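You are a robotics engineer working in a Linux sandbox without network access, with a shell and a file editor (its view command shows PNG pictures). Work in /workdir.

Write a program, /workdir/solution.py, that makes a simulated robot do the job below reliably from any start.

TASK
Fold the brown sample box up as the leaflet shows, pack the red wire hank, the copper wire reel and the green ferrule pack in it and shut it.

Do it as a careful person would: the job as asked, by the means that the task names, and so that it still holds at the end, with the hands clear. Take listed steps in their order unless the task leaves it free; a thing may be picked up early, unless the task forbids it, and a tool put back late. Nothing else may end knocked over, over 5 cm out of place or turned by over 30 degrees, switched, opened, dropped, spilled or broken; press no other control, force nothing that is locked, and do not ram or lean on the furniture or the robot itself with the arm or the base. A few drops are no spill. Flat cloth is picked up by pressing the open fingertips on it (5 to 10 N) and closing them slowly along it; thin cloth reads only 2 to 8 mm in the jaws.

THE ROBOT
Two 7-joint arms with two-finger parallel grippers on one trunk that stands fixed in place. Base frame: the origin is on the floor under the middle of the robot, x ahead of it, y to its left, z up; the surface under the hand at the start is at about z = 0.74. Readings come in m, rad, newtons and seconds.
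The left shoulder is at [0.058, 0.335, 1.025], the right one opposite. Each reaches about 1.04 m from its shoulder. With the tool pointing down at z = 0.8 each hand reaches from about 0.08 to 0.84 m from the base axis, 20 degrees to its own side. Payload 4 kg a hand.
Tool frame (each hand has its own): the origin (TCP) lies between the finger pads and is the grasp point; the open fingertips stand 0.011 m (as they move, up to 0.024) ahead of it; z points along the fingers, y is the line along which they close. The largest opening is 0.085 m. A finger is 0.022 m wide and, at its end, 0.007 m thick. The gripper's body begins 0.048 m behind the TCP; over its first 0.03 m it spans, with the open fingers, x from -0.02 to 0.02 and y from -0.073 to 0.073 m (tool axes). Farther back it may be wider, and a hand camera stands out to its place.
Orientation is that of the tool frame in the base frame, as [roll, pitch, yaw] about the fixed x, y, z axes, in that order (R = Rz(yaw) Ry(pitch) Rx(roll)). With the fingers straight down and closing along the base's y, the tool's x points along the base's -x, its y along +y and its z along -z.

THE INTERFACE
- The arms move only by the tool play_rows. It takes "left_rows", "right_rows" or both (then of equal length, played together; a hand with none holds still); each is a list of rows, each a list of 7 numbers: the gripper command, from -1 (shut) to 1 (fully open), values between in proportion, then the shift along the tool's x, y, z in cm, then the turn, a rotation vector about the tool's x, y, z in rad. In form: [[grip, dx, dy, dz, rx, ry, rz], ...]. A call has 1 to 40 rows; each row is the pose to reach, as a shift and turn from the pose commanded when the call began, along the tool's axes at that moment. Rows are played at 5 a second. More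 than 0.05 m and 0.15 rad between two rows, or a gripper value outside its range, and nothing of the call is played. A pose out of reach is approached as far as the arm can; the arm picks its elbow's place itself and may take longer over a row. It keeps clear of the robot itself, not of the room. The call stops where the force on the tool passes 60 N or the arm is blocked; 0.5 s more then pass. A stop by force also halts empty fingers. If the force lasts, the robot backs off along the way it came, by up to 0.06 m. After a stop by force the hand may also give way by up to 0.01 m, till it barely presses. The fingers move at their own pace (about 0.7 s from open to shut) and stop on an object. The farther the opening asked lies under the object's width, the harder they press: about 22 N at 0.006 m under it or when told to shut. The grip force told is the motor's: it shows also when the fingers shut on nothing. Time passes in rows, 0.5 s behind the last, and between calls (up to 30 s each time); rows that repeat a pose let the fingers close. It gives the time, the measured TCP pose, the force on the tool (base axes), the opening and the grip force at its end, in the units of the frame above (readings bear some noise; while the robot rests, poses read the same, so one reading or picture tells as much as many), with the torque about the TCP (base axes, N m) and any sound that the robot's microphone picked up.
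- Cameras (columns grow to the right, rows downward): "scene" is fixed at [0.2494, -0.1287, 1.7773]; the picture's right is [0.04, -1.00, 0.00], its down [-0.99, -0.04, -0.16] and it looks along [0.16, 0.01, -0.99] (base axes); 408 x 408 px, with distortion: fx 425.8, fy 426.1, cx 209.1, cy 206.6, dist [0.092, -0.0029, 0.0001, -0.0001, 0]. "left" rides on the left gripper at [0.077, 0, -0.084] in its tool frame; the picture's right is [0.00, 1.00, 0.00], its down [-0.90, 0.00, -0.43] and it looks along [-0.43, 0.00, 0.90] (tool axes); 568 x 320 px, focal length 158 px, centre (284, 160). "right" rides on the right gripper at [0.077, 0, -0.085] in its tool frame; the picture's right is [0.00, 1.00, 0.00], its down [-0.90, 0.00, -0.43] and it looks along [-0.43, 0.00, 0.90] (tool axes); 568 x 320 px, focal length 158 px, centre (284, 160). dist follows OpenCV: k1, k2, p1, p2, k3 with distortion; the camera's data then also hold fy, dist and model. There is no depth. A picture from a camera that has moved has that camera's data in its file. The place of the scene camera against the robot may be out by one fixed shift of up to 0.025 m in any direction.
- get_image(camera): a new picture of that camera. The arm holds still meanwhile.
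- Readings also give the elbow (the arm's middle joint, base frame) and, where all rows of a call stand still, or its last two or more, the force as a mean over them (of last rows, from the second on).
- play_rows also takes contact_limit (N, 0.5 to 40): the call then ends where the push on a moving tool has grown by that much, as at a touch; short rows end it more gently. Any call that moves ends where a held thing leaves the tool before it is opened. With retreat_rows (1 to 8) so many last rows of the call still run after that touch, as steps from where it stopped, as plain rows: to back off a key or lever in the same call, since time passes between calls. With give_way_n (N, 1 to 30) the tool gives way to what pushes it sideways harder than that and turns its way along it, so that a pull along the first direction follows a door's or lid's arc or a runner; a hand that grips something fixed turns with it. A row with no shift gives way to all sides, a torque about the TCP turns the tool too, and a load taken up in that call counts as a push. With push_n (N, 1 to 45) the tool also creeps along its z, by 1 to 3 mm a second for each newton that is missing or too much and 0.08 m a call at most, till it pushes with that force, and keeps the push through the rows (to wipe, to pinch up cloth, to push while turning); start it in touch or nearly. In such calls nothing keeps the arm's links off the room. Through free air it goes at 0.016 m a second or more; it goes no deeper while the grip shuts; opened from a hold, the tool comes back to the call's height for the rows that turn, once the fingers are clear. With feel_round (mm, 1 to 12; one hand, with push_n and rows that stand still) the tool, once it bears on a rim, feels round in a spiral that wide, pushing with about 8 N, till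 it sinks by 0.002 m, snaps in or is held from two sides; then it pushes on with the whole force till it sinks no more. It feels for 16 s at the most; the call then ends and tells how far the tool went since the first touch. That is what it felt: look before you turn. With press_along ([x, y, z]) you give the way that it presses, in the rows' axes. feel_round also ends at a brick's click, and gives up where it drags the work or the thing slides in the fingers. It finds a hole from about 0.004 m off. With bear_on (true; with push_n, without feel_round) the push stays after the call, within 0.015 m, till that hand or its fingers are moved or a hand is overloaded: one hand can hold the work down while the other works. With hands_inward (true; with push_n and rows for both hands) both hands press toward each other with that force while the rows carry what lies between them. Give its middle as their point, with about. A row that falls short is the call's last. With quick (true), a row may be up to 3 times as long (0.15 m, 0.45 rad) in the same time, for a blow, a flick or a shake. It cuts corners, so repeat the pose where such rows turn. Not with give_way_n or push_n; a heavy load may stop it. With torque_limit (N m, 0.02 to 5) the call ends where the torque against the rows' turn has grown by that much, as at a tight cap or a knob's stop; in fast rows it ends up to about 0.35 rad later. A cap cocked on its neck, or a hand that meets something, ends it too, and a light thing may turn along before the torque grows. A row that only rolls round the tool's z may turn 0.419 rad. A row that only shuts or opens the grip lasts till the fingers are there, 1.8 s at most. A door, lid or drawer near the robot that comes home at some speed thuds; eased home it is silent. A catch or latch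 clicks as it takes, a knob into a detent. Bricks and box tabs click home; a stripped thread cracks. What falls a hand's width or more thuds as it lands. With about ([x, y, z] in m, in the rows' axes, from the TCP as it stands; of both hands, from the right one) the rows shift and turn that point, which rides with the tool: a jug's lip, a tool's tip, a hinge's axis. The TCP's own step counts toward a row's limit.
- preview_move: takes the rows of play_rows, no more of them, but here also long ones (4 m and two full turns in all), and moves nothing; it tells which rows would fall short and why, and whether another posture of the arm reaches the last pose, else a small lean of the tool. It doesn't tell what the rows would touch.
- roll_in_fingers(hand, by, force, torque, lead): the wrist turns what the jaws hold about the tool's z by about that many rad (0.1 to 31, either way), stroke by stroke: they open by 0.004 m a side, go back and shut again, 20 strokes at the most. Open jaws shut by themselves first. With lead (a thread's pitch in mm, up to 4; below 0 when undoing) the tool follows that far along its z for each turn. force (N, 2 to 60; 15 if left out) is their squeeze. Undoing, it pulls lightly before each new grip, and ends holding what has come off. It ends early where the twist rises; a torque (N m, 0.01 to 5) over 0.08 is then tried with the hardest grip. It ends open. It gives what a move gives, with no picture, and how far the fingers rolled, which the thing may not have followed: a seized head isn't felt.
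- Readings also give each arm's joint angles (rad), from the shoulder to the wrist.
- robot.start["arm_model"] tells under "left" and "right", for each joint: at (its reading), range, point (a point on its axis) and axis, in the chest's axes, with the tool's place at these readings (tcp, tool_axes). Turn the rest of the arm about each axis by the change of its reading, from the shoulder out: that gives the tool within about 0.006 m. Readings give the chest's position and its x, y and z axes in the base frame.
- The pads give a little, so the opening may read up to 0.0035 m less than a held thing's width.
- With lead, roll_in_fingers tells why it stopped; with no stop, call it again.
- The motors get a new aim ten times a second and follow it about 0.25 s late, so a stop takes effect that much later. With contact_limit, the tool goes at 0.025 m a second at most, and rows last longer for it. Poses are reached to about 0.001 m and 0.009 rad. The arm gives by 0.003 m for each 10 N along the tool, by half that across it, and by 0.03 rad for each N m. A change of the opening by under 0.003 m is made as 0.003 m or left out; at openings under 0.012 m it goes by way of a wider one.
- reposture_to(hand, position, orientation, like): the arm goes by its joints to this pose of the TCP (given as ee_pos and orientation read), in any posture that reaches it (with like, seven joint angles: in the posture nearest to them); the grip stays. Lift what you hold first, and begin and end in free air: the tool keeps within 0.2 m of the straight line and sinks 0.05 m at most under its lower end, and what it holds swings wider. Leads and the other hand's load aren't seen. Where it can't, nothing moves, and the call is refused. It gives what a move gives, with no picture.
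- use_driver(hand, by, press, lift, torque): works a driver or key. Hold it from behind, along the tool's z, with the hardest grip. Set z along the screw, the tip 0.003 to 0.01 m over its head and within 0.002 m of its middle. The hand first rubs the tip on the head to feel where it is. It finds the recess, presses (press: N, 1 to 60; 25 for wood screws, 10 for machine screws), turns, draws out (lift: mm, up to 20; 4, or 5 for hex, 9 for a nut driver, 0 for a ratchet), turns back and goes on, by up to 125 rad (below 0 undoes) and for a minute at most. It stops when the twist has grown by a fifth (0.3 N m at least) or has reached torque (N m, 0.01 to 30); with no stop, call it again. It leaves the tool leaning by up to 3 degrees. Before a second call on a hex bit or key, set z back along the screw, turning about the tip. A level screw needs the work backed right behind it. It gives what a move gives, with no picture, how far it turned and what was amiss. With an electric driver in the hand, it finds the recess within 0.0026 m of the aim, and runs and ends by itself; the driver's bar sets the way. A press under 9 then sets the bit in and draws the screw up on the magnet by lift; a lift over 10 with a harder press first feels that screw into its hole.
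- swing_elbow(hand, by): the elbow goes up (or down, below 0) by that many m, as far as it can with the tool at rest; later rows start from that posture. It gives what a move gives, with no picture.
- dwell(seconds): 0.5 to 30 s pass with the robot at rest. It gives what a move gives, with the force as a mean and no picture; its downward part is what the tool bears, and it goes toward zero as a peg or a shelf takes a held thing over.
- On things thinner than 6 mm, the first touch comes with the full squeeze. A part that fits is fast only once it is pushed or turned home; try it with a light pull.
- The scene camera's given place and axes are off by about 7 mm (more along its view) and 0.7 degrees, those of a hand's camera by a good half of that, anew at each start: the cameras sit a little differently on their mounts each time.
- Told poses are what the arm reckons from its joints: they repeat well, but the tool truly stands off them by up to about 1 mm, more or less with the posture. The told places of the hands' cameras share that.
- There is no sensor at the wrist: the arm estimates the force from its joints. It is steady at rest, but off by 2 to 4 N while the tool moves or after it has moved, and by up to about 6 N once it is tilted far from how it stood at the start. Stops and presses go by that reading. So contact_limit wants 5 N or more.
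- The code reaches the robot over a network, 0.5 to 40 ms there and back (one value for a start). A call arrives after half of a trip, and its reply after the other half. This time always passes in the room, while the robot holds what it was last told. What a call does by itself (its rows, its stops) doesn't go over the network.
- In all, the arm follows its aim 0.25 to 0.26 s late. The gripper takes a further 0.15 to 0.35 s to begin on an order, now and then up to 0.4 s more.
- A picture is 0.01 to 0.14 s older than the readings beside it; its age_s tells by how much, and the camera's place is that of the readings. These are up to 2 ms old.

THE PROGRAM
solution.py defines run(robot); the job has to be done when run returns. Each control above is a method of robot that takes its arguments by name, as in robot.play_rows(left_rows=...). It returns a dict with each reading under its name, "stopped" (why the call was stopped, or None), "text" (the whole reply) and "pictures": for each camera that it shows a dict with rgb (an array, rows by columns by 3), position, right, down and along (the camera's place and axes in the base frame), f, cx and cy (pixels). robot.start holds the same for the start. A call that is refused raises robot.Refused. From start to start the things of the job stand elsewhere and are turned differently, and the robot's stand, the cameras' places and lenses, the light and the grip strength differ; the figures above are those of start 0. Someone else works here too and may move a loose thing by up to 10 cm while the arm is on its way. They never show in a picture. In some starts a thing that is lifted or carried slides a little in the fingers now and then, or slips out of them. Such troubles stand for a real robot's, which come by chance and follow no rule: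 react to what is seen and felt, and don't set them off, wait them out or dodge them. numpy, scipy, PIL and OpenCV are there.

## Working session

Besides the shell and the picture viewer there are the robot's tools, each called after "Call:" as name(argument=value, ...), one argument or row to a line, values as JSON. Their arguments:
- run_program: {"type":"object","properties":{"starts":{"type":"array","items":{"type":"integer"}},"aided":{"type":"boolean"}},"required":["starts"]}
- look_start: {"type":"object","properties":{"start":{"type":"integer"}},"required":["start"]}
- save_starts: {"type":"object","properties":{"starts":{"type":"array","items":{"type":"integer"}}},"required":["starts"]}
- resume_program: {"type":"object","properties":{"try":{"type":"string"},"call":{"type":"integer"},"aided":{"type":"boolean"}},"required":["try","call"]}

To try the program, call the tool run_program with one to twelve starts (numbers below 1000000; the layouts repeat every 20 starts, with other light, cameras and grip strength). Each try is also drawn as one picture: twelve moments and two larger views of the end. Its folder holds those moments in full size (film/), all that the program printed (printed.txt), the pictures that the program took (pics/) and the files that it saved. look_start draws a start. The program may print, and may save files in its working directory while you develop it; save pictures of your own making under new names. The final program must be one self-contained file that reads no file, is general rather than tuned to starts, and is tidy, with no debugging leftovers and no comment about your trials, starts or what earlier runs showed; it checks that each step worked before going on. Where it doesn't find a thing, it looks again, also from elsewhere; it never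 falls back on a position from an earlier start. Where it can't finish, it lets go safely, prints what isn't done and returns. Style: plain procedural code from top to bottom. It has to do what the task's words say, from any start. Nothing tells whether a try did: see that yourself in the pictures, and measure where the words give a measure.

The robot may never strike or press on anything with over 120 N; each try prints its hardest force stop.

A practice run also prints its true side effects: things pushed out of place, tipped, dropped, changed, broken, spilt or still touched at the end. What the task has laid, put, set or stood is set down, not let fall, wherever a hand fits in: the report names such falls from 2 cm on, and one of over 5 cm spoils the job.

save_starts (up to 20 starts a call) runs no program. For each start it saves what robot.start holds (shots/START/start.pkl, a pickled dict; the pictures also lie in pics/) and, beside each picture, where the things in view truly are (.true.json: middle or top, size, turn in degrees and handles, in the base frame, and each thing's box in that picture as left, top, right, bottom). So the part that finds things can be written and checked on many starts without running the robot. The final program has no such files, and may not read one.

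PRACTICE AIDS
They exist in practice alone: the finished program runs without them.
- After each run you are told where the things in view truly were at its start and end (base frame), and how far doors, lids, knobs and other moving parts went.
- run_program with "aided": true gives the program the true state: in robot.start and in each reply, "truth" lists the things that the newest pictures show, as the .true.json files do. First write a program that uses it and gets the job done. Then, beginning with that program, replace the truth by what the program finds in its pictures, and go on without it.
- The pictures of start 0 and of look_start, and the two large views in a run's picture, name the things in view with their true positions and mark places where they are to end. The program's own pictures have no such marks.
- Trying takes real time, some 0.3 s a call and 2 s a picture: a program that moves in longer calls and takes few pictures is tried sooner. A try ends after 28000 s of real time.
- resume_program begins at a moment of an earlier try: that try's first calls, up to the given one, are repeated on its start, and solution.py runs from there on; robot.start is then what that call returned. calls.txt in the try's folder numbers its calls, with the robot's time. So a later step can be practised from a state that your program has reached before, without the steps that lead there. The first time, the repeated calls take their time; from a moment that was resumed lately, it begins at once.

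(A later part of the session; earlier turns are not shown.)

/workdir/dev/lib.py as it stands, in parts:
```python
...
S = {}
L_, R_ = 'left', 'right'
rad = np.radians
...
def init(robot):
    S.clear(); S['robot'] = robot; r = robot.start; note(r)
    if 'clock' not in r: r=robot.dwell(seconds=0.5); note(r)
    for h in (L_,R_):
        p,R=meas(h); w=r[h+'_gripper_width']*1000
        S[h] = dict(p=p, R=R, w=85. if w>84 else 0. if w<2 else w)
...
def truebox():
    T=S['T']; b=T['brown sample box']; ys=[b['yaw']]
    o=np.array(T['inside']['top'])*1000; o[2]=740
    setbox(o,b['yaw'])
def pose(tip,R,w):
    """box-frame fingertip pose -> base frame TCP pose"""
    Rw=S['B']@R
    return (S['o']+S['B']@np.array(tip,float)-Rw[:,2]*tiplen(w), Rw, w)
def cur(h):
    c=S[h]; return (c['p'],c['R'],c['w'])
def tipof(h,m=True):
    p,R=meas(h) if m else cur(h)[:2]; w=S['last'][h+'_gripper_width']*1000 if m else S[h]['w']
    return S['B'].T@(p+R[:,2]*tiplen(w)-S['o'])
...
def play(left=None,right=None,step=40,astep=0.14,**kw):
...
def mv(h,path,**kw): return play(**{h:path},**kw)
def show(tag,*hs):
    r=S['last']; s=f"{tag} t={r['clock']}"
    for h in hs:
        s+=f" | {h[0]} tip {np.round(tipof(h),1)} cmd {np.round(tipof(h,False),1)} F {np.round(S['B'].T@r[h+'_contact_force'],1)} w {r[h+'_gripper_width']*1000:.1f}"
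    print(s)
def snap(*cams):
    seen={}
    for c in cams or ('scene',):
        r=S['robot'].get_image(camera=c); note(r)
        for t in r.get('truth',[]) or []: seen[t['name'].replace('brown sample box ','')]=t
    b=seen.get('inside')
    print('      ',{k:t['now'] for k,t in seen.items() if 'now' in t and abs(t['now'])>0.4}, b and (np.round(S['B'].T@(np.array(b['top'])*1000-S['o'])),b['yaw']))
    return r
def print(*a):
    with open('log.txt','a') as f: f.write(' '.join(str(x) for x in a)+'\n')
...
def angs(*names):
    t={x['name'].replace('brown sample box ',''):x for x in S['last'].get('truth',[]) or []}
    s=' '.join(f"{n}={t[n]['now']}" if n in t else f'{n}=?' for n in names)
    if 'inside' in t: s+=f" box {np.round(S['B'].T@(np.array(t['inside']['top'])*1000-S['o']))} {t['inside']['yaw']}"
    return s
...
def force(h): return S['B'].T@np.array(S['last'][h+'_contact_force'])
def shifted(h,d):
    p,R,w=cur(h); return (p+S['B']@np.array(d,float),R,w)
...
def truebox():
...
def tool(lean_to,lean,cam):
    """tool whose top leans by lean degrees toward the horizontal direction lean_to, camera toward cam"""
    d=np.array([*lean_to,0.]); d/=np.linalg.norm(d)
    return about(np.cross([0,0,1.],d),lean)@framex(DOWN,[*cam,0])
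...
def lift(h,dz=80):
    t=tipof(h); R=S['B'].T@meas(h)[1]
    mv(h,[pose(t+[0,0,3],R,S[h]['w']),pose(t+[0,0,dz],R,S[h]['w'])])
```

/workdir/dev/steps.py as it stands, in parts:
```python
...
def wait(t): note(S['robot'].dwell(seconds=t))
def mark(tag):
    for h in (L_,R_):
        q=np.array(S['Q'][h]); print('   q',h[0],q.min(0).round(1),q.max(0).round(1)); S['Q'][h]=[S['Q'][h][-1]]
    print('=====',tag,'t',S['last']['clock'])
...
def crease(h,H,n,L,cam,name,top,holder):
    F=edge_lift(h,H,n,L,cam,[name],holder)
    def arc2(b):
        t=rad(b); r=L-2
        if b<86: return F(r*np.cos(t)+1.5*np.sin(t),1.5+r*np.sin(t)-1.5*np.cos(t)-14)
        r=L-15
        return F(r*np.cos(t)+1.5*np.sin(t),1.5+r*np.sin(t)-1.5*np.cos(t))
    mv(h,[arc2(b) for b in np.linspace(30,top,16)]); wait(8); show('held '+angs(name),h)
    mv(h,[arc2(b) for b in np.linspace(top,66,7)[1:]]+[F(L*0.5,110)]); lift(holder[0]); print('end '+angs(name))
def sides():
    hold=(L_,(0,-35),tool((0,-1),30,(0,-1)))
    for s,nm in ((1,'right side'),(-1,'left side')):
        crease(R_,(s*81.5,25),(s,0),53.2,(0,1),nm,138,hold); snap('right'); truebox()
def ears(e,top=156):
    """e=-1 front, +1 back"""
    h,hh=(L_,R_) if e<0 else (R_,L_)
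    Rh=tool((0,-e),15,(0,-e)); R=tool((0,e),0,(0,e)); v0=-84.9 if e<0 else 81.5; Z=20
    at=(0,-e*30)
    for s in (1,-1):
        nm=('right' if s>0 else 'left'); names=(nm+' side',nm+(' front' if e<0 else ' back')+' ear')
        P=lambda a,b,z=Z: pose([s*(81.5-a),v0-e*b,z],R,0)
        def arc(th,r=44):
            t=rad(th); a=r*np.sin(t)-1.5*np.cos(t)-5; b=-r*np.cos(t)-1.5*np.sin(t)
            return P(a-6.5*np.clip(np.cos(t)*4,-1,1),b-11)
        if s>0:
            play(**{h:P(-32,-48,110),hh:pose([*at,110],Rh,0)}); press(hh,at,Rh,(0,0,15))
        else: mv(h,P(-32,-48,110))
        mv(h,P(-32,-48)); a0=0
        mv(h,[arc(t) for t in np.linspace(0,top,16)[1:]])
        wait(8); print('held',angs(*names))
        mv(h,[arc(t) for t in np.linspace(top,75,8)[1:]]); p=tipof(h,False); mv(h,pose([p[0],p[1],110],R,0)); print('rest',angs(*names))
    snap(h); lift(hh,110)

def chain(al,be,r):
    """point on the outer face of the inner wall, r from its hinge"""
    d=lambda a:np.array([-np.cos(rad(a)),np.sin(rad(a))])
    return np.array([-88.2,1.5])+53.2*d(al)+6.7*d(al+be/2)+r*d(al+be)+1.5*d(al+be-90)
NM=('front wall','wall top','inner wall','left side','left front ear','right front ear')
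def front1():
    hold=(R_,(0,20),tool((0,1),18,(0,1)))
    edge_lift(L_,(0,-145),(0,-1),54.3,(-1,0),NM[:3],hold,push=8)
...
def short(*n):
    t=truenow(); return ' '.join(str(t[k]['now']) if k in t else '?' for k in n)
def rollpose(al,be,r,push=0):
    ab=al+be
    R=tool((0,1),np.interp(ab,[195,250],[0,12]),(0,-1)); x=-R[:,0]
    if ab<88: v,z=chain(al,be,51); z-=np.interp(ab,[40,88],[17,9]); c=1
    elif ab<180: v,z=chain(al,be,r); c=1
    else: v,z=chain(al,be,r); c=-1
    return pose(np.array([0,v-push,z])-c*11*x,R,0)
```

View /workdir/v.png

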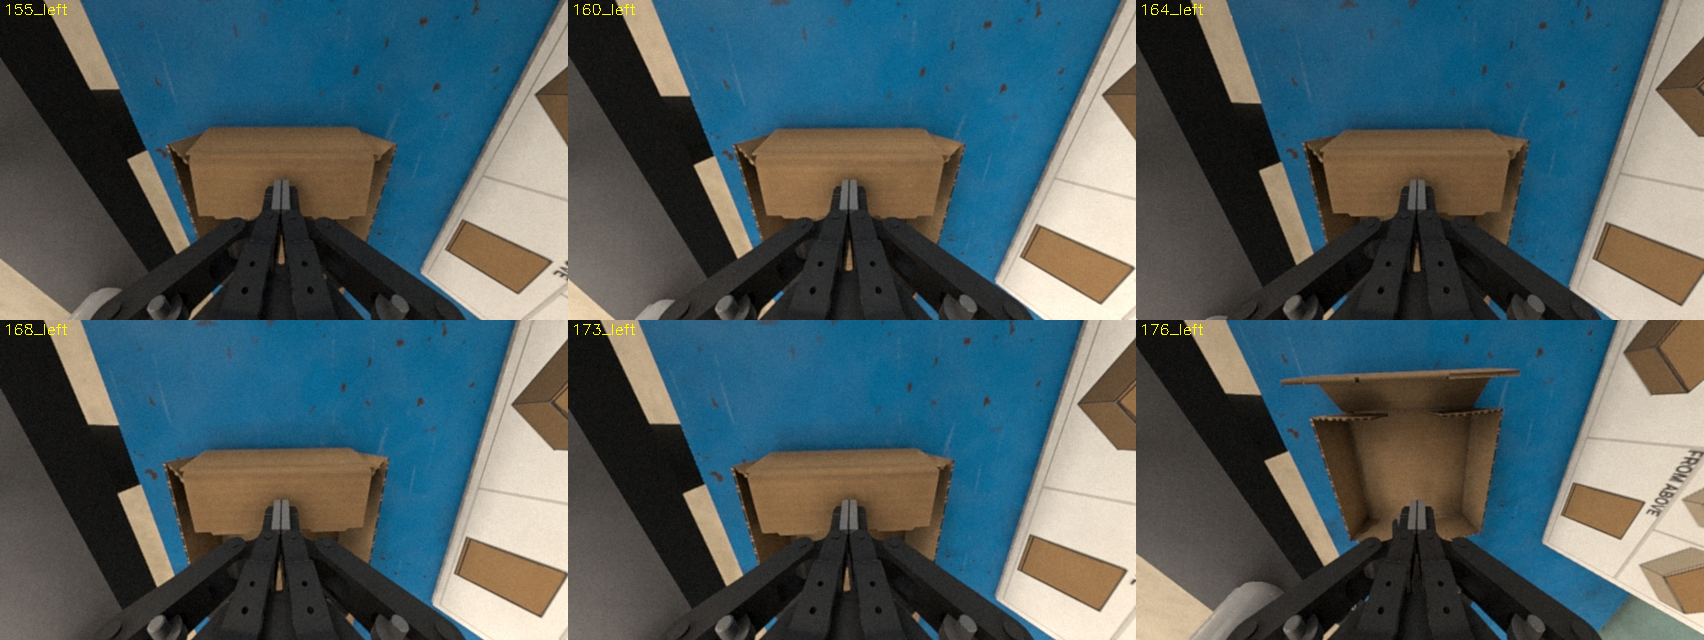

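```bash
cd /workdir; python3 - <<'E'
s=open('dev/steps.py').read()
s=s.replace("crease(R_,(s*81.5,25),(s,0),53.2,(0,1),nm,138,hold)","crease(R_,(s*81.5,25),(s,0),53.2,(0,1),nm,TOP[s],hold)")
s=s.replace("""    mv(h,[arc2(b) for b in np.linspace(30,top,16)]); wait(8); show('held '+angs(name),h)
    mv(h,[arc2(b) for b in np.linspace(top,66,7)[1:]]+[F(L*0.5,110)])""","""    mv(h,[arc2(b) for b in np.linspace(30,135,14)])
    for b in np.arange(145,top+1,5):
        mv(h,[arc2(b)]*2); print(b,short(name,name.replace('side','front ear'),name.replace('side','back ear')),force(h).round(1))
    wait(8); show('held '+angs(name),h)
    mv(h,[arc2(b) for b in np.linspace(top,70,9)[1:]]+[F(L*0.4,110)])""")
s=s.replace("np.linspace(0,top,16)[1:]])","np.linspace(-50,top,20)[1:]])")
s=s.replace("return P(a-6.5*np.clip(np.cos(t)*4,-1,1),b-11)","return P(a+5*(1-np.clip((th-100)/50,0,1))-6.5*np.clip(np.cos(t)*4,-1,1),b-11*np.clip(th/25,-1,1))")
s=s.replace("P(-32,-48,110)","P(-48,-14,110)").replace("P(-32,-48)","P(-48,-14)")
open('dev/steps.py','w').write(s)
E
cat > dev/e8.py <<'E'
TOP={1:175,-1:180}
def run(robot):
    init(robot); truebox()
    sides(); mark('sides')
    ears(1); truebox(); mark('back ears')
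    ears(-1); truebox(); mark('front ears')
E
cat dev/lib.py dev/steps.py dev/e8.py > solution.py
```

```text
(no output)
```

Call:
resume_program(
  try="runs/017_start2",
  call=11,
  aided=true,
)

```text
start 2: the program ran to its end; ended at 203 s after 93 calls; force stops 0; side effects: none; picture: runs/022_start2/film.png
truly, at the start (base frame, m): brown sample box middle [0.397, -0.123, 0.741], turned 167.0 degrees; red wire hank middle [0.341, 0.248, 0.749], turned -125.0 degrees; brown sample box inside top [0.396, -0.125, 0.743], turned 167.0 degrees; copper wire reel middle [0.562, 0.245, 0.75], turned -82.0 degrees; green ferrule pack middle [0.432, 0.335, 0.75], turned 104.0 degrees; brown sample box left side middle [0.502, -0.147, 0.741], turned to -0.0 degrees (shut 90.0, open 0.0); brown sample box front wall middle [0.422, -0.013, 0.741], turned to -0.0 degrees (shut 90.0, open 0.0); brown sample box left front ear middle [0.527, -0.038, 0.741], turned to -0.0 degrees (shut 90.0, open 0.0); brown sample box wall top middle [0.428, 0.016, 0.741], turned to -0.0 degrees (shut 90.0, open 0.0); brown sample box inner wall middle [0.435, 0.045, 0.741], turned to -0.0 degrees (shut 90.0, open 0.0); brown sample box right side middle [0.291, -0.099, 0.741], turned to -0.0 degrees (shut 90.0, open 0.0); brown sample box back wall middle [0.371, -0.234, 0.741], turned to -0.0 degrees (shut 90.0, open 0.0); brown sample box right front ear middle [0.316, 0.011, 0.741], turned to -0.0 degrees (shut 90.0, open 0.0); brown sample box left back ear middle [0.477, -0.257, 0.741], turned to 0.0 degrees (shut 90.0, open 0.0); brown sample box right back ear middle [0.266, -0.209, 0.741], turned to 0.0 degrees (shut 90.0, open 0.0); leaflet middle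 [0.767, -0.045, 0.873], turned -90.0 degrees
truly, at the end (base frame, m): brown sample box middle [0.459, -0.031, 0.741], turned -170.0 degrees; red wire hank middle [0.341, 0.248, 0.749], turned -125.0 degrees; brown sample box inside top [0.459, -0.033, 0.743], turned -170.0 degrees; copper wire reel middle [0.562, 0.245, 0.75], turned -82.0 degrees; green ferrule pack middle [0.432, 0.335, 0.75], turned 104.0 degrees; brown sample box left front ear middle [0.499, 0.063, 0.771], turned to 85.7 degrees (shut 90.0, open 0.0); brown sample box front wall middle [0.439, 0.081, 0.742], turned to 0.0 degrees (shut 90.0, open 0.0); brown sample box wall top middle [0.434, 0.11, 0.742], turned to 1.1 degrees (shut 90.0, open 0.0); brown sample box right front ear middle [0.387, 0.034, 0.774], turned to 102.0 degrees (shut 90.0, open 0.0); brown sample box left side middle [0.543, -0.016, 0.768], turned to 83.1 degrees (shut 90.0, open 0.0); brown sample box right side middle [0.373, -0.046, 0.768], turned to 77.2 degrees (shut 90.0, open 0.0); brown sample box inner wall middle [0.429, 0.139, 0.742], turned to 0.0 degrees (shut 90.0, open 0.0); brown sample box back wall middle [0.479, -0.142, 0.742], turned to 0.0 degrees (shut 90.0, open 0.0); brown sample box right back ear middle [0.395, -0.157, 0.768], turned to 4.3 degrees (shut 90.0, open 0.0); brown sample box left back ear middle [0.58, -0.116, 0.765], turned to -41.8 degrees (shut 90.0, open 0.0); brown sample box lid middle [0.498, -0.249, 0.742], turned to -0.0 degrees (shut 90.0, open 0.0)
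truly, parts that move: brown sample box left side turns from 90 (shut) to 0 (open) degrees: -0 at the start, -0 to 159.8 on the way, 83.1 at the end; brown sample box front wall turns from 90 (shut) to 0 (open) degrees: -0 at the start, -0.1 to 1.1 on the way, 0 at the end; brown sample box left front ear turns from 90 (shut) to 0 (open) degrees: -0 at the start, -74.9 to 145.6 on the way, 85.7 at the end; brown sample box wall top turns from 90 (shut) to 0 (open) degrees: -0 at the start, -0 to 1.1 on the way, 1.1 at the end; brown sample box inner wall turns from 90 (shut) to 0 (open) degrees: -0 at the start, -0 to -0 on the way, 0 at the end; brown sample box right side turns from 90 (shut) to 0 (open) degrees: -0 at the start, -0 to 159.8 on the way, 77.2 at the end; brown sample box back wall turns from 90 (shut) to 0 (open) degrees: -0 at the start, -2.1 to 0.1 on the way, 0 at the end; brown sample box right front ear turns from 90 (shut) to 0 (open) degrees: -0 at the start, -74.9 to 171.7 on the way, 102 at the end
```

```bash
cd /workdir; ./lg | grep -v '^ q\|^pressed\|^push\|^top\|^out\|^box'; ./pv -4:
```

```text
/workdir/runs/022_start2
145 135.1 -1.3 -1.2 [ 4.8 -0.9 5.7]
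150 138.2 -6.4 -6.4 [ 4.7 -0.5 8.8]
155 141.8 -14.1 -14.1 [ 5. -0.2 11.2]
160 144.4 -20.9 -20.9 [ 6.9 -0.3 13.4]
165 147.5 -29.0 -29.0 [ 8.4 0.3 14.8]
170 151.8 -44.7 -44.7 [ 9.8 0.8 16. ]
175 159.4 -72.1 -72.0 [ 7.7 -0.4 13.5]
held Rside=159.8 box [-2. -0. 3.] 177.0 t=66.3 | r tip [16.2 25. 15. ] cmd [13.6 25. 8.4] F [ 7.6 -0.5 13.1] w 61.6
end Rside=95.1 box [-1. 0. 3.] 177.0
 {'Rside': 95.1, 'Rbe': -42.0, 'Rfe': -42.0, 'wt': 0.9} (array([-1., 0., 3.]), 177.0)
145 135.2 -1.5 -1.5 [-1.8 -1.6 4.4]
150 137.7 -5.5 -5.5 [-1.1 -0.3 7.6]
155 140.2 -10.9 -10.9 [-1.6 -1.5 8.5]
160 142.8 -16.9 -16.9 [-2.5 -0. 10.3]
165 145.4 -23.6 -23.6 [-3.3 0.1 12.1]
170 147.8 -30.0 -29.9 [-6. 1.3 14. ]
175 151.5 -43.9 -43.9 [-6. 1.7 14. ]
180 159.1 -71.0 -70.9 [-5.2 2.1 11.6]
held Lside=159.8 box [-0. 1. 3.] 177.0 t=109.5 | r tip [-19.6 25.3 14. ] cmd [-13.4 25. 5.1] F [-5. 1.9 11.5] w 62.0
end Lside=95.2 box [-0. 1. 3.] 177.0
 {'Lside': 95.2, 'Rside': 95.1, 'Lbe': -42.0, 'Lfe': -42.0, 'Rfe': -42.0, 'wt': 0.9, 'Rbe': -42.0} (array([-0., 1., 3.]), 177.0)
===== sides t 113.2
held Rside=97.7 Rbe=26.1 box [-17. -37. 4.] -175.0
rest Rside=95.3 Rbe=4.6 box [-28. -34. 3.] -166.0
held Lside=94.6 Lbe=-41.8 box [-28. -34. 3.] -166.0
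rest Lside=94.6 Lbe=-41.8 box [-28. -34. 3.] -166.0
 {'Rside': 95.3, 'Lside': 94.6, 'fw': 0.6, 'Rfe': -41.9, 'Rbe': 4.5, 'wt': 0.8, 'Lfe': -41.9, 'Lbe': -41.8} (array([-28., -34., 3.]), -166.0)
===== bes t 158.5
held Rside=76.1 Rfe=171.3 box [-6. 4. 3.] -170.0
rest Rside=77.1 Rfe=102.1 box [-5. 4. 3.] -170.0
held Lside=83.0 Lfe=145.2 box [-5. 4. 3.] -170.0
rest Lside=83.1 Lfe=85.7 box [-5. 4. 3.] -170.0
 {'Rside': 77.1, 'Lside': 83.1, 'Lfe': 85.7, 'Rbe': 4.4, 'Lbe': -41.8, 'Rfe': 102.0, 'wt': 1.1} (array([-5., 4., 3.]), -170.0)
===== fes t 203.2
64 113.2 s get_image
84 158.5 s play_rows
104 203.2 s play_rows
/workdir/runs/022_start2 ['048_right.png', '082_right.png', '106_right.png', '130_left.png']
```

View /workdir/v.png

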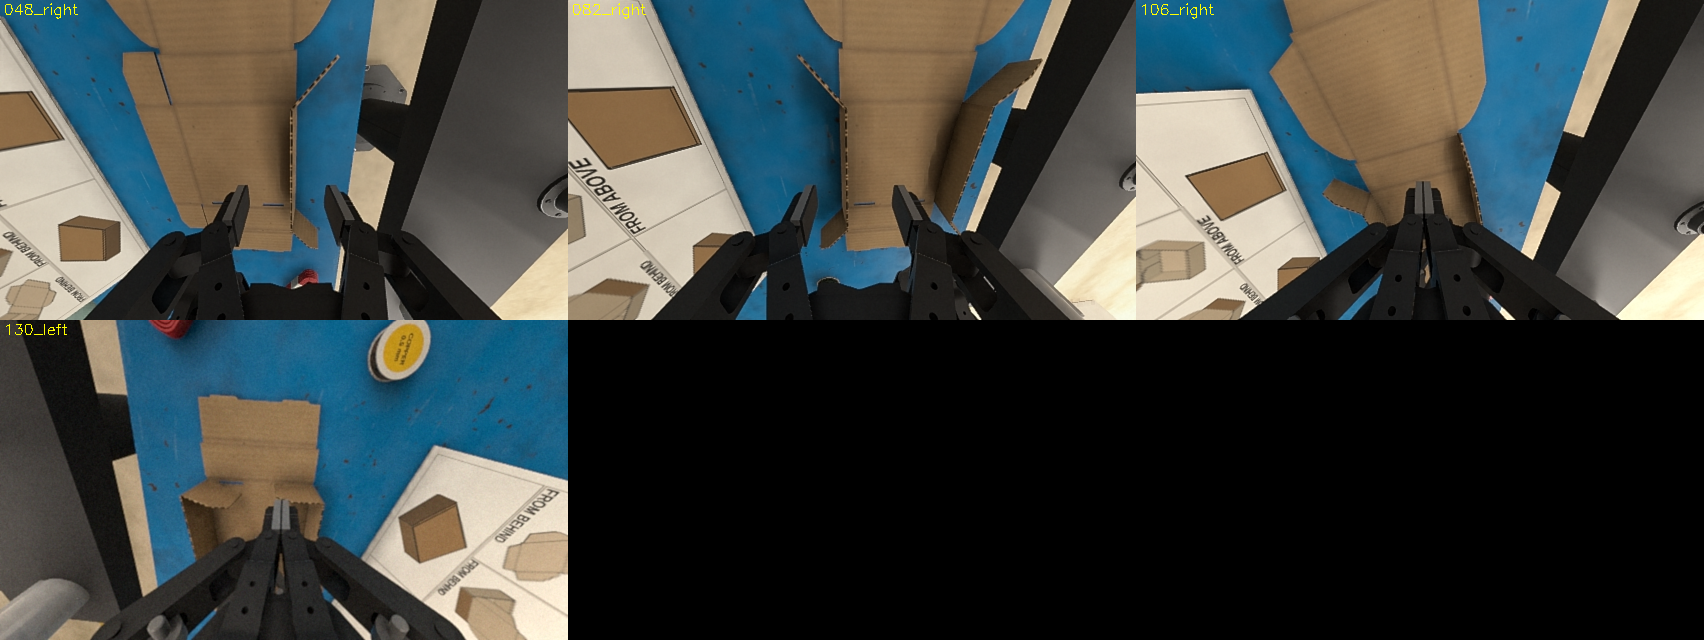

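```bash
cd /workdir; python3 - <<'E'
s=open('dev/steps.py').read()
s=s.replace("""    mv(h,[arc2(b) for b in np.linspace(30,135,14)])
    for b in np.arange(145,top+1,5):
        mv(h,[arc2(b)]*2); print(b,short(name,name.replace('side','front ear'),name.replace('side','back ear')),force(h).round(1))
""","""    mv(h,[arc2(b) for b in np.linspace(30,top,20)])
""")
i=s.index('def ears'); j=s.index('def chain')
s=s[:i]+'''def ears(e,top=152):
    """e=-1 front, +1 back"""
    h,hh=(L_,R_) if e<0 else (R_,L_)
    Rh=tool((0,-e),15,(0,-e)); R=tool((0,e),0,(0,e)); v0=-84.9 if e<0 else 81.5; Z=20
    for s in (1,-1):
        nm=('right' if s>0 else 'left'); names=(nm+' side',nm+(' front' if e<0 else ' back')+' ear')
        P=lambda a,b,z=Z: pose([s*(81.5-a),v0-e*b,z],R,0)
        G=lambda z,w: pose([s*81.5,-e*30-e*(z-28)*0.27,z],Rh,w)
        def arc(th,r=44):
            t=rad(th); a=r*np.sin(t)-1.5*np.cos(t); b=-r*np.cos(t)-1.5*np.sin(t)
            return P(a-6.5*np.clip(np.cos(t)*4,-1,1),b-11*np.clip(th/25,-1,1))
        play(**{h:P(-48,-14,100),hh:G(100,36)}); play(**{h:P(-48,-14),hh:G(28,36)}); mv(hh,[G(28,0)]*4); show('grip '+angs(*names),hh)
        mv(h,[arc(t) for t in np.linspace(-50,top,20)[1:]])
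        wait(8); print('held',angs(*names))
        mv(h,[arc(t) for t in np.linspace(top,75,8)[1:]]); p=tipof(h,False); mv(hh,[G(28,36)]*3)
        play(**{h:pose([p[0],p[1],100],R,0),hh:G(100,36)}); print('rest',angs(*names))
    snap(h)
'''+s[j:]
open('dev/steps.py','w').write(s)
E
cat > dev/e8.py <<'E'
TOP={1:167,-1:171}
def run(robot):
    init(robot); truebox()
    sides(); mark('sides')
    ears(1); truebox(); mark('back ears')
    ears(-1); truebox(); mark('front ears')
    front1(); mark('front1')
E
cat dev/lib.py dev/steps.py dev/e8.py > solution.py
```

```text
(no output)
```

Call:
resume_program(
  try="runs/017_start2",
  call=11,
  aided=true,
)

```text
start 2: the program ran to its end; ended at 213 s after 86 calls; force stops 0; side effects: sample box is still touched; picture: runs/023_start2/film.png
truly, at the start (base frame, m): brown sample box middle [0.397, -0.123, 0.741], turned 167.0 degrees; red wire hank middle [0.341, 0.248, 0.749], turned -125.0 degrees; brown sample box inside top [0.396, -0.125, 0.743], turned 167.0 degrees; copper wire reel middle [0.562, 0.245, 0.75], turned -82.0 degrees; green ferrule pack middle [0.432, 0.335, 0.75], turned 104.0 degrees; brown sample box left side middle [0.502, -0.147, 0.741], turned to -0.0 degrees (shut 90.0, open 0.0); brown sample box front wall middle [0.422, -0.013, 0.741], turned to -0.0 degrees (shut 90.0, open 0.0); brown sample box left front ear middle [0.527, -0.038, 0.741], turned to -0.0 degrees (shut 90.0, open 0.0); brown sample box wall top middle [0.428, 0.016, 0.741], turned to -0.0 degrees (shut 90.0, open 0.0); brown sample box inner wall middle [0.435, 0.045, 0.741], turned to -0.0 degrees (shut 90.0, open 0.0); brown sample box right side middle [0.291, -0.099, 0.741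], turned to -0.0 degrees (shut 90.0, open 0.0); brown sample box back wall middle [0.371, -0.234, 0.741], turned to -0.0 degrees (shut 90.0, open 0.0); brown sample box right front ear middle [0.316, 0.011, 0.741], turned to -0.0 degrees (shut 90.0, open 0.0); brown sample box left back ear middle [0.477, -0.257, 0.741], turned to 0.0 degrees (shut 90.0, open 0.0); brown sample box right back ear middle [0.266, -0.209, 0.741], turned to 0.0 degrees (shut 90.0, open 0.0); leaflet middle [0.767, -0.045, 0.873], turned -90.0 degrees
truly, at the end (base frame, m): brown sample box middle [0.426, -0.061, 0.741], turned 178.0 degrees; red wire hank middle [0.341, 0.248, 0.749], turned -125.0 degrees; brown sample box inside top [0.426, -0.062, 0.743], turned 178.0 degrees; copper wire reel middle [0.562, 0.245, 0.75], turned -82.0 degrees; brown sample box inner wall middle [0.433, 0.11, 0.753], turned to 14.3 degrees (shut 90.0, open 0.0); brown sample box wall top middle [0.432, 0.082, 0.742], turned to 7.8 degrees (shut 90.0, open 0.0); brown sample box front wall middle [0.431, 0.053, 0.742], turned to 0.4 degrees (shut 90.0, open 0.0); brown sample box right back ear middle [0.37, -0.139, 0.768], turned to 94.6 degrees (shut 90.0, open 0.0); brown sample box left back ear middle [0.475, -0.146, 0.768], turned to 90.7 degrees (shut 90.0, open 0.0); brown sample box right side middle [0.345, -0.057, 0.768], turned to 90.8 degrees (shut 90.0, open 0.0); brown sample box left side middle [0.507, -0.064, 0.768], turned to 89.1 degrees (shut 90.0, open 0.0); brown sample box back wall middle [0.421, -0.174, 0.741], turned to 0.2 degrees (shut 90.0, open 0.0); brown sample box right front ear middle [0.377, 0.023, 0.768], turned to 92.8 degrees (shut 90.0, open 0.0); brown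 sample box left front ear middle [0.482, 0.019, 0.768], turned to 93.0 degrees (shut 90.0, open 0.0); brown sample box lid middle [0.416, -0.282, 0.742], turned to -0.1 degrees (shut 90.0, open 0.0); brown sample box right lid wing middle [0.318, -0.281, 0.742], turned to 0.1 degrees (shut 90.0, open 0.0)
truly, parts that move: brown sample box left side turns from 90 (shut) to 0 (open) degrees: -0 at the start, -0 to 155.1 on the way, 89.1 at the end; brown sample box front wall turns from 90 (shut) to 0 (open) degrees: -0 at the start, -0.1 to 0.4 on the way, 0.4 at the end; brown sample box left front ear turns from 90 (shut) to 0 (open) degrees: -0 at the start, -58.9 to 157.3 on the way, 93 at the end; brown sample box wall top turns from 90 (shut) to 0 (open) degrees: -0 at the start, -0 to 22.4 on the way, 7.8 at the end; brown sample box inner wall turns from 90 (shut) to 0 (open) degrees: -0 at the start, -0 to 35.7 on the way, 14.3 at the end; brown sample box right side turns from 90 (shut) to 0 (open) degrees: -0 at the start, -0 to 157.1 on the way, 90.8 at the end; brown sample box back wall turns from 90 (shut) to 0 (open) degrees: -0 at the start, -0.1 to 0.2 on the way, 0.2 at the end; brown sample box right front ear turns from 90 (shut) to 0 (open) degrees: -0 at the start, -65.8 to 156.8 on the way, 92.8 at the end
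```

```bash
cd /workdir; ./lg | grep -v '^ q\|^pressed\|^push\|^top\|^box\|^ {'; ./pv -2:
```

```text
/workdir/runs/023_start2
out Rside=22.2 box [-2. -0. 3.] 177.0
held Rside=157.1 box [-2. -0. 3.] 177.0 t=61.0 | r tip [15.2 23.8 18.1] cmd [14.7 25. 13.6] F [3.7 0.6 8. ] w 60.8
end Rside=92.3 box [-1. -1. 3.] 178.0
out Lside=22.2 box [1. 1. 3.] 177.0
held Lside=155.1 box [1. 1. 3.] 177.0 t=99.5 | r tip [-17.9 24.5 18.6] cmd [-14.1 25. 11.1] F [-2.4 1.4 9.1] w 61.2
end Lside=90.5 box [1. 1. 3.] 177.0
===== sides t 103.2
grip Rside=90.1 Rbe=-34.8 box [-1. -1. 3.] 178.0 t=107.2 | l tip [ 80.8 -28.6 27.2] cmd [ 81.5 -30. 28. ] F [ 0.7 -1.1 -1. ] w 3.2
held Rside=90.1 Rbe=159.4 box [-1. -1. 3.] 178.0
rest Rside=90.1 Rbe=94.7 box [-1. -1. 3.] 178.0
grip Lside=89.9 Lbe=-27.8 box [-1. -1. 3.] 178.0 t=129.5 | l tip [-82.4 -29.8 27.3] cmd [-81.5 -30. 28. ] F [ 0.9 -1.2 -1.3] w 2.8
held Lside=89.7 Lbe=152.9 box [-1. -1. 3.] 178.0
rest Lside=89.8 Lbe=90.8 box [-1. -1. 3.] 178.0
===== bes t 147.9
grip Rside=90.7 Rfe=-34.8 box [1. 0. 3.] 178.0 t=152.1 | r tip [82.2 29.6 30.7] cmd [81.5 30. 28. ] F [ 1.1 -0.2 -0.6] w 2.8
held Rside=90.8 Rfe=156.6 box [1. 0. 3.] 178.0
rest Rside=90.8 Rfe=92.8 box [0. 0. 3.] 177.0
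grip Lside=89.2 Lfe=-27.8 box [0. 0. 3.] 177.0 t=173.6 | r tip [-81.1 30.1 28.1] cmd [-81.5 30. 28. ] F [ 2.5 -1. 0. ] w 2.8
held Lside=89.1 Lfe=156.9 box [0. 0. 3.] 177.0
rest Lside=89.1 Lfe=93.0 box [0. 0. 3.] 178.0
===== fes t 191.2
out fw=0.4 wt=7.8 iw=14.3 box [-0. -0. 3.] 178.0
===== front1 t 213.4
49 103.2 s get_image
66 147.9 s get_image
82 191.2 s play_rows
97 213.4 s play_rows
/workdir/runs/023_start2 ['088_right.png', '109_left.png']
```

```bash
cd /workdir; cat > dev/e7.py <<'E'
def run(robot):
    init(robot); truebox()
    R=tool((0,-1),0,(0,-1))
    mv(L_,[pose([0,-240,70],S['B'].T@cur(L_)[1],60),pose([0,-220,70],R,0),pose([0,-220,70],R,0),pose([0,-220,4],R,0)])
    mv(L_,[rollpose(*a) for a in ((0,23,0),(2,32,0),(6,38,0),(12,44,0),(20,48,0),(30,52,0),(42,55,42),(54,58,42),(64,60,42))])
    for a in ((70,64,43),(74,72,44),(78,82,45),(82,92,46),(85,98,26),(87,110,29),(88,120,32),(89,130,35),(90,140,37),(90,150,38),(90,160,38),(90,170,38),(90,180,38),(90,180,38,4),(90,180,38,8),(90,180,38,12)):
        mv(L_,[rollpose(*a)]*2,step=10); print(a,short(*NM),force(L_).round(1))
        if a[1] in (92,120,150,180) and len(a)==3: snap('left')
        if np.linalg.norm(force(L_))>35: break
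    snap('left'); mv(L_,[shifted(L_,[0,8,0]),shifted(L_,[0,8,60]),shifted(L_,[0,-30,110])]); print(angs(*NM)); lift(R_,120); snap('left')
E
cat dev/lib.py dev/steps.py dev/e7.py > solution.py
```

```text
(no output)
```

Call:
resume_program(
  try="runs/023_start2",
  call=97,
  aided=true,
)

```text
start 2: the program ran to its end; ended at 240 s after 26 calls; force stops 0; side effects: none; picture: runs/024_start2/film.png
truly, at the start (base frame, m): brown sample box middle [0.397, -0.123, 0.741], turned 167.0 degrees; red wire hank middle [0.341, 0.248, 0.749], turned -125.0 degrees; brown sample box inside top [0.396, -0.125, 0.743], turned 167.0 degrees; copper wire reel middle [0.562, 0.245, 0.75], turned -82.0 degrees; green ferrule pack middle [0.432, 0.335, 0.75], turned 104.0 degrees; brown sample box left side middle [0.502, -0.147, 0.741], turned to -0.0 degrees (shut 90.0, open 0.0); brown sample box front wall middle [0.422, -0.013, 0.741], turned to -0.0 degrees (shut 90.0, open 0.0); brown sample box left front ear middle [0.527, -0.038, 0.741], turned to -0.0 degrees (shut 90.0, open 0.0); brown sample box wall top middle [0.428, 0.016, 0.741], turned to -0.0 degrees (shut 90.0, open 0.0); brown sample box inner wall middle [0.435, 0.045, 0.741], turned to -0.0 degrees (shut 90.0, open 0.0); brown sample box right side middle [0.291, -0.099, 0.741], turned to -0.0 degrees (shut 90.0, open 0.0); brown sample box back wall middle [0.371, -0.234, 0.741], turned to -0.0 degrees (shut 90.0, open 0.0); brown sample box right front ear middle [0.316, 0.011, 0.741], turned to -0.0 degrees (shut 90.0, open 0.0); brown sample box left back ear middle [0.477, -0.257, 0.741], turned to 0.0 degrees (shut 90.0, open 0.0); brown sample box right back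 ear middle [0.266, -0.209, 0.741], turned to 0.0 degrees (shut 90.0, open 0.0); leaflet middle [0.767, -0.045, 0.873], turned -90.0 degrees
truly, at the end (base frame, m): brown sample box middle [0.424, -0.055, 0.741], turned 178.0 degrees; red wire hank middle [0.341, 0.248, 0.749], turned -125.0 degrees; brown sample box inside top [0.424, -0.056, 0.743], turned 178.0 degrees; copper wire reel middle [0.562, 0.245, 0.75], turned -82.0 degrees; green ferrule pack middle [0.432, 0.335, 0.75], turned 104.0 degrees; brown sample box inner wall middle [0.428, 0.043, 0.805], turned to 34.5 degrees (shut 90.0, open 0.0); brown sample box wall top middle [0.428, 0.065, 0.786], turned to 56.0 degrees (shut 90.0, open 0.0); brown sample box front wall middle [0.428, 0.049, 0.762], turned to 50.5 degrees (shut 90.0, open 0.0); brown sample box right back ear middle [0.37, -0.134, 0.768], turned to 94.5 degrees (shut 90.0, open 0.0); brown sample box left front ear middle [0.479, 0.027, 0.768], turned to 89.3 degrees (shut 90.0, open 0.0); brown sample box left back ear middle [0.474, -0.139, 0.768], turned to 90.6 degrees (shut 90.0, open 0.0); brown sample box right front ear middle [0.375, 0.031, 0.768], turned to 89.5 degrees (shut 90.0, open 0.0); brown sample box right side middle [0.343, -0.052, 0.768], turned to 90.8 degrees (shut 90.0, open 0.0); brown sample box left side middle [0.506, -0.057, 0.768], turned to 90.0 degrees (shut 90.0, open 0.0); brown sample box back wall middle [0.421, -0.168, 0.742], turned to 0.2 degrees (shut 90.0, open 0.0); brown sample box lid middle [0.417, -0.276, 0.742], turned to -0.2 degrees (shut 90.0, open 0.0)
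truly, parts that move: brown sample box left side turns from 90 (shut) to 0 (open) degrees: -0 at the start, -0 to 155.1 on the way, 90 at the end; brown sample box front wall turns from 90 (shut) to 0 (open) degrees: -0 at the start, -0.1 to 90.6 on the way, 50.5 at the end; brown sample box left front ear turns from 90 (shut) to 0 (open) degrees: -0 at the start, -58.9 to 157.3 on the way, 89.3 at the end; brown sample box wall top turns from 90 (shut) to 0 (open) degrees: -0 at the start, -0 to 97.4 on the way, 56 at the end; brown sample box inner wall turns from 90 (shut) to 0 (open) degrees: -0 at the start, -0 to 63.4 on the way, 34.5 at the end; brown sample box right side turns from 90 (shut) to 0 (open) degrees: -0 at the start, -0 to 157.1 on the way, 90.8 at the end; brown sample box back wall turns from 90 (shut) to 0 (open) degrees: -0 at the start, -0.1 to 0.5 on the way, 0.2 at the end; brown sample box right front ear turns from 90 (shut) to 0 (open) degrees: -0 at the start, -65.8 to 156.8 on the way, 89.5 at the end
```

```bash
cd /workdir; ./lg | grep -v '^ {'; ./pv -3:
```

```text
/workdir/runs/024_start2
box [425.6 -62.2] 177.62 6
(70, 64, 43) 80.7 17.1 26.7 89.1 93.0 92.8 [ 0.6 -0.6 -0.2]
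(74, 72, 44) 90.4 16.1 25.5 89.1 93.0 92.8 [-0.7 -1. 0.6]
(78, 82, 45) 90.6 28.4 33.6 89.1 93.0 92.8 [-0.5 -3.6 1.3]
(82, 92, 46) 90.6 46.0 33.2 89.1 93.0 92.8 [-1.8 -1.8 1.2]
(85, 98, 26) 90.6 55.5 33.0 89.1 93.0 92.8 [-0.5 -2. 1.7]
(87, 110, 29) 90.6 68.4 32.0 89.1 93.0 92.8 [-0.6 -1.3 3.4]
(88, 120, 32) 90.3 78.7 31.0 89.1 93.0 92.8 [ 0.1 -1.7 4.3]
(89, 130, 35) 89.2 86.2 30.5 89.1 92.2 92.8 [-0.9 -7.6 10.5]
(90, 140, 37) 87.7 94.5 31.0 89.6 89.5 89.8 [ 1.1 -12.1 16.3]
(90, 150, 38) 88.1 96.4 36.7 89.9 89.9 89.5 [ 0.3 -11.4 20. ]
(90, 160, 38) 88.5 97.1 49.9 90.0 89.5 89.6 [ 0.1 -11.5 21.6]
(90, 170, 38) 88.9 97.4 62.2 90.0 89.6 89.6 [-1.3 -7.3 15.7]
(90, 180, 38) 88.9 97.2 62.5 90.0 89.5 89.6 [-3.1 2. 15.1]
(90, 180, 38, 4) 88.9 97.0 62.7 90.0 89.5 89.6 [-3.8 7.5 14. ]
(90, 180, 38, 8) 88.9 96.8 63.1 90.0 89.5 89.6 [-3.8 11.4 13.1]
(90, 180, 38, 12) 88.9 96.6 63.4 90.0 89.5 89.6 [-2.7 15. 14.4]
fw=50.6 wt=56.0 iw=34.6 Lside=90.0 Lfe=89.3 Rfe=89.5 box [ 1. -6. 3.] 178.0
/workdir/runs/024_start2 ['146_left.png', '151_left.png', '154_left.png']
```

View /workdir/v.png

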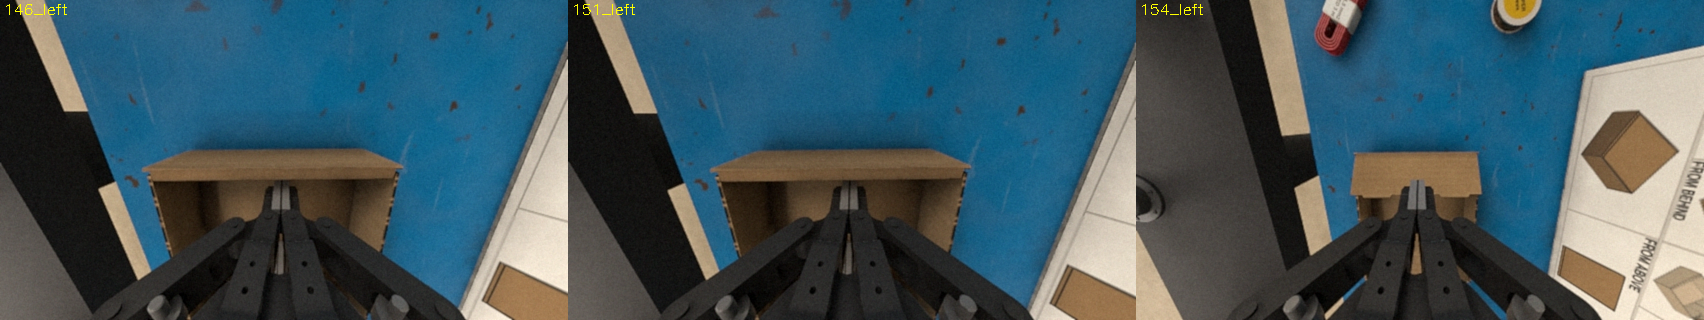

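```bash
cd /workdir; cat > dev/e7.py <<'E'
def run(robot):
    init(robot); truebox()
    R=tool((0,-1),0,(0,-1))
    mv(L_,[pose([0,-240,70],S['B'].T@cur(L_)[1],60),pose([0,-220,70],R,0),pose([0,-220,70],R,0),pose([0,-220,4],R,0)])
    mv(L_,[rollpose(*a) for a in ((0,23,0),(2,32,0),(6,38,0),(12,44,0),(20,48,0),(30,52,0),(42,55,42),(54,58,42),(64,60,42),(70,64,44),(76,72,46),(82,82,48),(86,92,50))])
    for a in ((89,98,30),(90,110,31),(90,120,31),(90,130,31),(90,140,31),(90,150,31),(90,160,31),(90,160,36),(90,160,42),(90,165,42)):
        mv(L_,[rollpose(*a)]*2,step=10); print(a,short(*NM),force(L_).round(1))
        if np.linalg.norm(force(L_))>35: break
    mark('rolled')
    for k in range(12):
        play(left=[shifted(L_,[0,-2.5,0.6])]*2,right=[shifted(R_,[0,1.2,0])]*2); print(k,short(*NM),force(L_).round(1),tipof(L_).round(1),force(R_).round(1),angs())
        if np.linalg.norm(force(L_))>35: break
    snap('left'); mv(L_,[shifted(L_,[0,25,0]),shifted(L_,[0,25,60]),shifted(L_,[0,-20,110])]); print(angs(*NM)); lift(R_,120); snap('left')
E
cat dev/lib.py dev/steps.py dev/e7.py > solution.py
```

```text
(no output)
```

Call:
resume_program(
  try="runs/023_start2",
  call=97,
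  aided=true,
)

```text
start 2: the program ran to its end; ended at 245 s after 28 calls; force stops 0; side effects: none; picture: runs/025_start2/film.png
truly, at the start (base frame, m): brown sample box middle [0.397, -0.123, 0.741], turned 167.0 degrees; red wire hank middle [0.341, 0.248, 0.749], turned -125.0 degrees; brown sample box inside top [0.396, -0.125, 0.743], turned 167.0 degrees; copper wire reel middle [0.562, 0.245, 0.75], turned -82.0 degrees; green ferrule pack middle [0.432, 0.335, 0.75], turned 104.0 degrees; brown sample box left side middle [0.502, -0.147, 0.741], turned to -0.0 degrees (shut 90.0, open 0.0); brown sample box front wall middle [0.422, -0.013, 0.741], turned to -0.0 degrees (shut 90.0, open 0.0); brown sample box left front ear middle [0.527, -0.038, 0.741], turned to -0.0 degrees (shut 90.0, open 0.0); brown sample box wall top middle [0.428, 0.016, 0.741], turned to -0.0 degrees (shut 90.0, open 0.0); brown sample box inner wall middle [0.435, 0.045, 0.741], turned to -0.0 degrees (shut 90.0, open 0.0); brown sample box right side middle [0.291, -0.099, 0.741], turned to -0.0 degrees (shut 90.0, open 0.0); brown sample box back wall middle [0.371, -0.234, 0.741], turned to -0.0 degrees (shut 90.0, open 0.0); brown sample box right front ear middle [0.316, 0.011, 0.741], turned to -0.0 degrees (shut 90.0, open 0.0); brown sample box left back ear middle [0.477, -0.257, 0.741], turned to 0.0 degrees (shut 90.0, open 0.0); brown sample box right back ear middle [0.266, -0.209, 0.741], turned to 0.0 degrees (shut 90.0, open 0.0); leaflet middle [0.767, -0.045, 0.873], turned -90.0 degrees
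truly, at the end (base frame, m): brown sample box middle [0.423, -0.057, 0.741], turned 178.0 degrees; red wire hank middle [0.341, 0.248, 0.749], turned -125.0 degrees; brown sample box inside top [0.423, -0.059, 0.743], turned 178.0 degrees; copper wire reel middle [0.562, 0.245, 0.75], turned -82.0 degrees; green ferrule pack middle [0.432, 0.335, 0.75], turned 104.0 degrees; brown sample box inner wall middle [0.426, 0.04, 0.804], turned to 38.0 degrees (shut 90.0, open 0.0); brown sample box wall top middle [0.427, 0.063, 0.786], turned to 56.2 degrees (shut 90.0, open 0.0); brown sample box right back ear middle [0.369, -0.136, 0.768], turned to 94.5 degrees (shut 90.0, open 0.0); brown sample box left back ear middle [0.473, -0.141, 0.768], turned to 90.6 degrees (shut 90.0, open 0.0); brown sample box front wall middle [0.426, 0.047, 0.762], turned to 50.3 degrees (shut 90.0, open 0.0); brown sample box left front ear middle [0.478, 0.025, 0.768], turned to 89.2 degrees (shut 90.0, open 0.0); brown sample box right side middle [0.342, -0.055, 0.768], turned to 90.8 degrees (shut 90.0, open 0.0); brown sample box left side middle [0.505, -0.059, 0.768], turned to 89.9 degrees (shut 90.0, open 0.0); brown sample box right front ear middle [0.374, 0.028, 0.768], turned to 89.5 degrees (shut 90.0, open 0.0); brown sample box back wall middle [0.42, -0.17, 0.742], turned to 0.0 degrees (shut 90.0, open 0.0); brown sample box lid middle [0.417, -0.278, 0.742], turned to -0.0 degrees (shut 90.0, open 0.0)
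truly, parts that move: brown sample box left side turns from 90 (shut) to 0 (open) degrees: -0 at the start, -0 to 90 on the way, 89.9 at the end; brown sample box front wall turns from 90 (shut) to 0 (open) degrees: -0 at the start, -0 to 90.6 on the way, 50.3 at the end; brown sample box left front ear turns from 90 (shut) to 0 (open) degrees: -0 at the start, -0 to 93 on the way, 89.2 at the end; brown sample box wall top turns from 90 (shut) to 0 (open) degrees: -0 at the start, -0 to 97 on the way, 56.2 at the end; brown sample box inner wall turns from 90 (shut) to 0 (open) degrees: -0 at the start, -0 to 67.7 on the way, 38 at the end; brown sample box right side turns from 90 (shut) to 0 (open) degrees: -0 at the start, -0 to 90.9 on the way, 90.8 at the end; brown sample box back wall turns from 90 (shut) to 0 (open) degrees: -0 at the start, -0 to 0.5 on the way, 0 at the end; brown sample box right front ear turns from 90 (shut) to 0 (open) degrees: -0 at the start, -0 to 92.8 on the way, 89.5 at the end
```

```bash
cd /workdir; ./lg | grep -v '^ {\|^ q'; ./pv -2:
```

```text
/workdir/runs/025_start2
box [425.6 -62.2] 177.62 6
(89, 98, 30) 90.6 57.9 34.3 89.1 93.0 92.8 [-0.9 -1.9 2.8]
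(90, 110, 31) 90.6 70.0 33.7 89.1 93.0 92.8 [ 0.4 -0.8 2.3]
(90, 120, 31) 89.1 77.6 33.0 89.1 93.0 92.8 [ 0.3 -4. 5.8]
(90, 130, 31) 85.9 87.7 32.5 89.6 89.3 91.8 [-1.1 -5.4 6.5]
(90, 140, 31) 86.1 86.9 37.0 89.7 89.4 91.2 [-0.2 -6.6 14.7]
(90, 150, 31) 86.6 85.5 45.7 89.7 89.4 90.1 [-0. -6.2 17.2]
(90, 160, 31) 87.7 85.9 59.4 89.7 89.5 89.5 [-0.3 -5.7 15.8]
(90, 160, 36) 88.4 90.2 60.9 89.7 89.5 89.5 [ -0.2 -12.2 19.2]
(90, 160, 42) 88.7 94.7 59.3 89.7 89.5 89.6 [ 0.1 -15.7 22.5]
(90, 165, 42) 88.8 96.9 61.4 90.0 89.5 89.6 [ -0.2 -13. 21.3]
===== rolled t 230.1
0 88.9 97.0 62.7 90.0 89.5 89.6 [-2.9 -8.9 17.3] [ -4.9 -60.1 24.2] [ 3.6 11.1 30.6] box [-0. -0. 3.] 178.0
1 88.9 96.9 62.8 90.0 89.5 89.6 [-2.7 -5.9 16.4] [ -4.9 -60.1 23.9] [ 3.4 8.8 29.9] box [-0. -0. 3.] 178.0
2 88.9 96.8 63.0 90.0 89.5 89.6 [-2.9 -1.7 14.4] [ -4.9 -60.2 23.9] [ 2.4 6.9 29.5] box [-0. -0. 3.] 178.0
3 88.9 96.6 63.3 90.0 89.5 89.6 [-4.9 3.1 11.5] [ -4.9 -60.3 23.9] [ 2.7 4.1 29.4] box [-0. -0. 3.] 178.0
4 88.9 96.5 63.5 90.0 89.5 89.6 [-4.9 6.5 10.6] [ -4.9 -60.4 23.9] [ 2.6 1.4 29.1] box [-0. -0. 3.] 178.0
5 88.9 96.1 64.0 90.0 89.5 89.6 [-6.7 11. 7.6] [ -4.9 -60.6 23.9] [ 1.8 -0.6 28.7] box [-0. -0. 3.] 178.0
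6 88.9 95.6 64.7 90.0 89.5 89.6 [-6.8 14.6 4.9] [ -4.4 -61. 24. ] [ 1.9 -3.8 28.4] box [-0. -1. 3.] 178.0
7 88.9 94.9 65.7 90.0 89.5 89.6 [-6.8 17.9 4.7] [ -4.2 -61.8 24. ] [ 1.8 -6.8 28.1] box [ 1. -1. 3.] 178.0
8 88.9 94.4 66.4 89.9 89.5 89.6 [-3.4 17.6 10.2] [ -2.3 -64.9 25.8] [ 0.4 -9. 27.2] box [ 1. -3. 3.] 178.0
9 88.9 94.1 66.8 89.9 89.5 89.6 [-5.8 21.3 2.7] [ -2.2 -65. 25.8] [ 0.7 -10.6 29.4] box [ 1. -3. 3.] 178.0
10 88.9 93.9 67.2 89.9 89.5 89.6 [-5. 24.2 3.3] [ -1.7 -65.7 26.1] [ 1.1 -14.2 28.7] box [ 2. -4. 3.] 178.0
11 88.9 93.5 67.7 89.9 89.5 89.6 [-4.5 26.5 1.4] [ -1.4 -66.5 26.2] [ 1.1 -16.2 28.7] box [ 2. -5. 3.] 178.0
fw=50.4 wt=56.2 iw=38.0 Lside=89.9 Lfe=89.2 Rfe=89.5 box [ 2. -4. 3.] 178.0
109 230.1 s play_rows
/workdir/runs/025_start2 ['154_left.png', '157_left.png']
```

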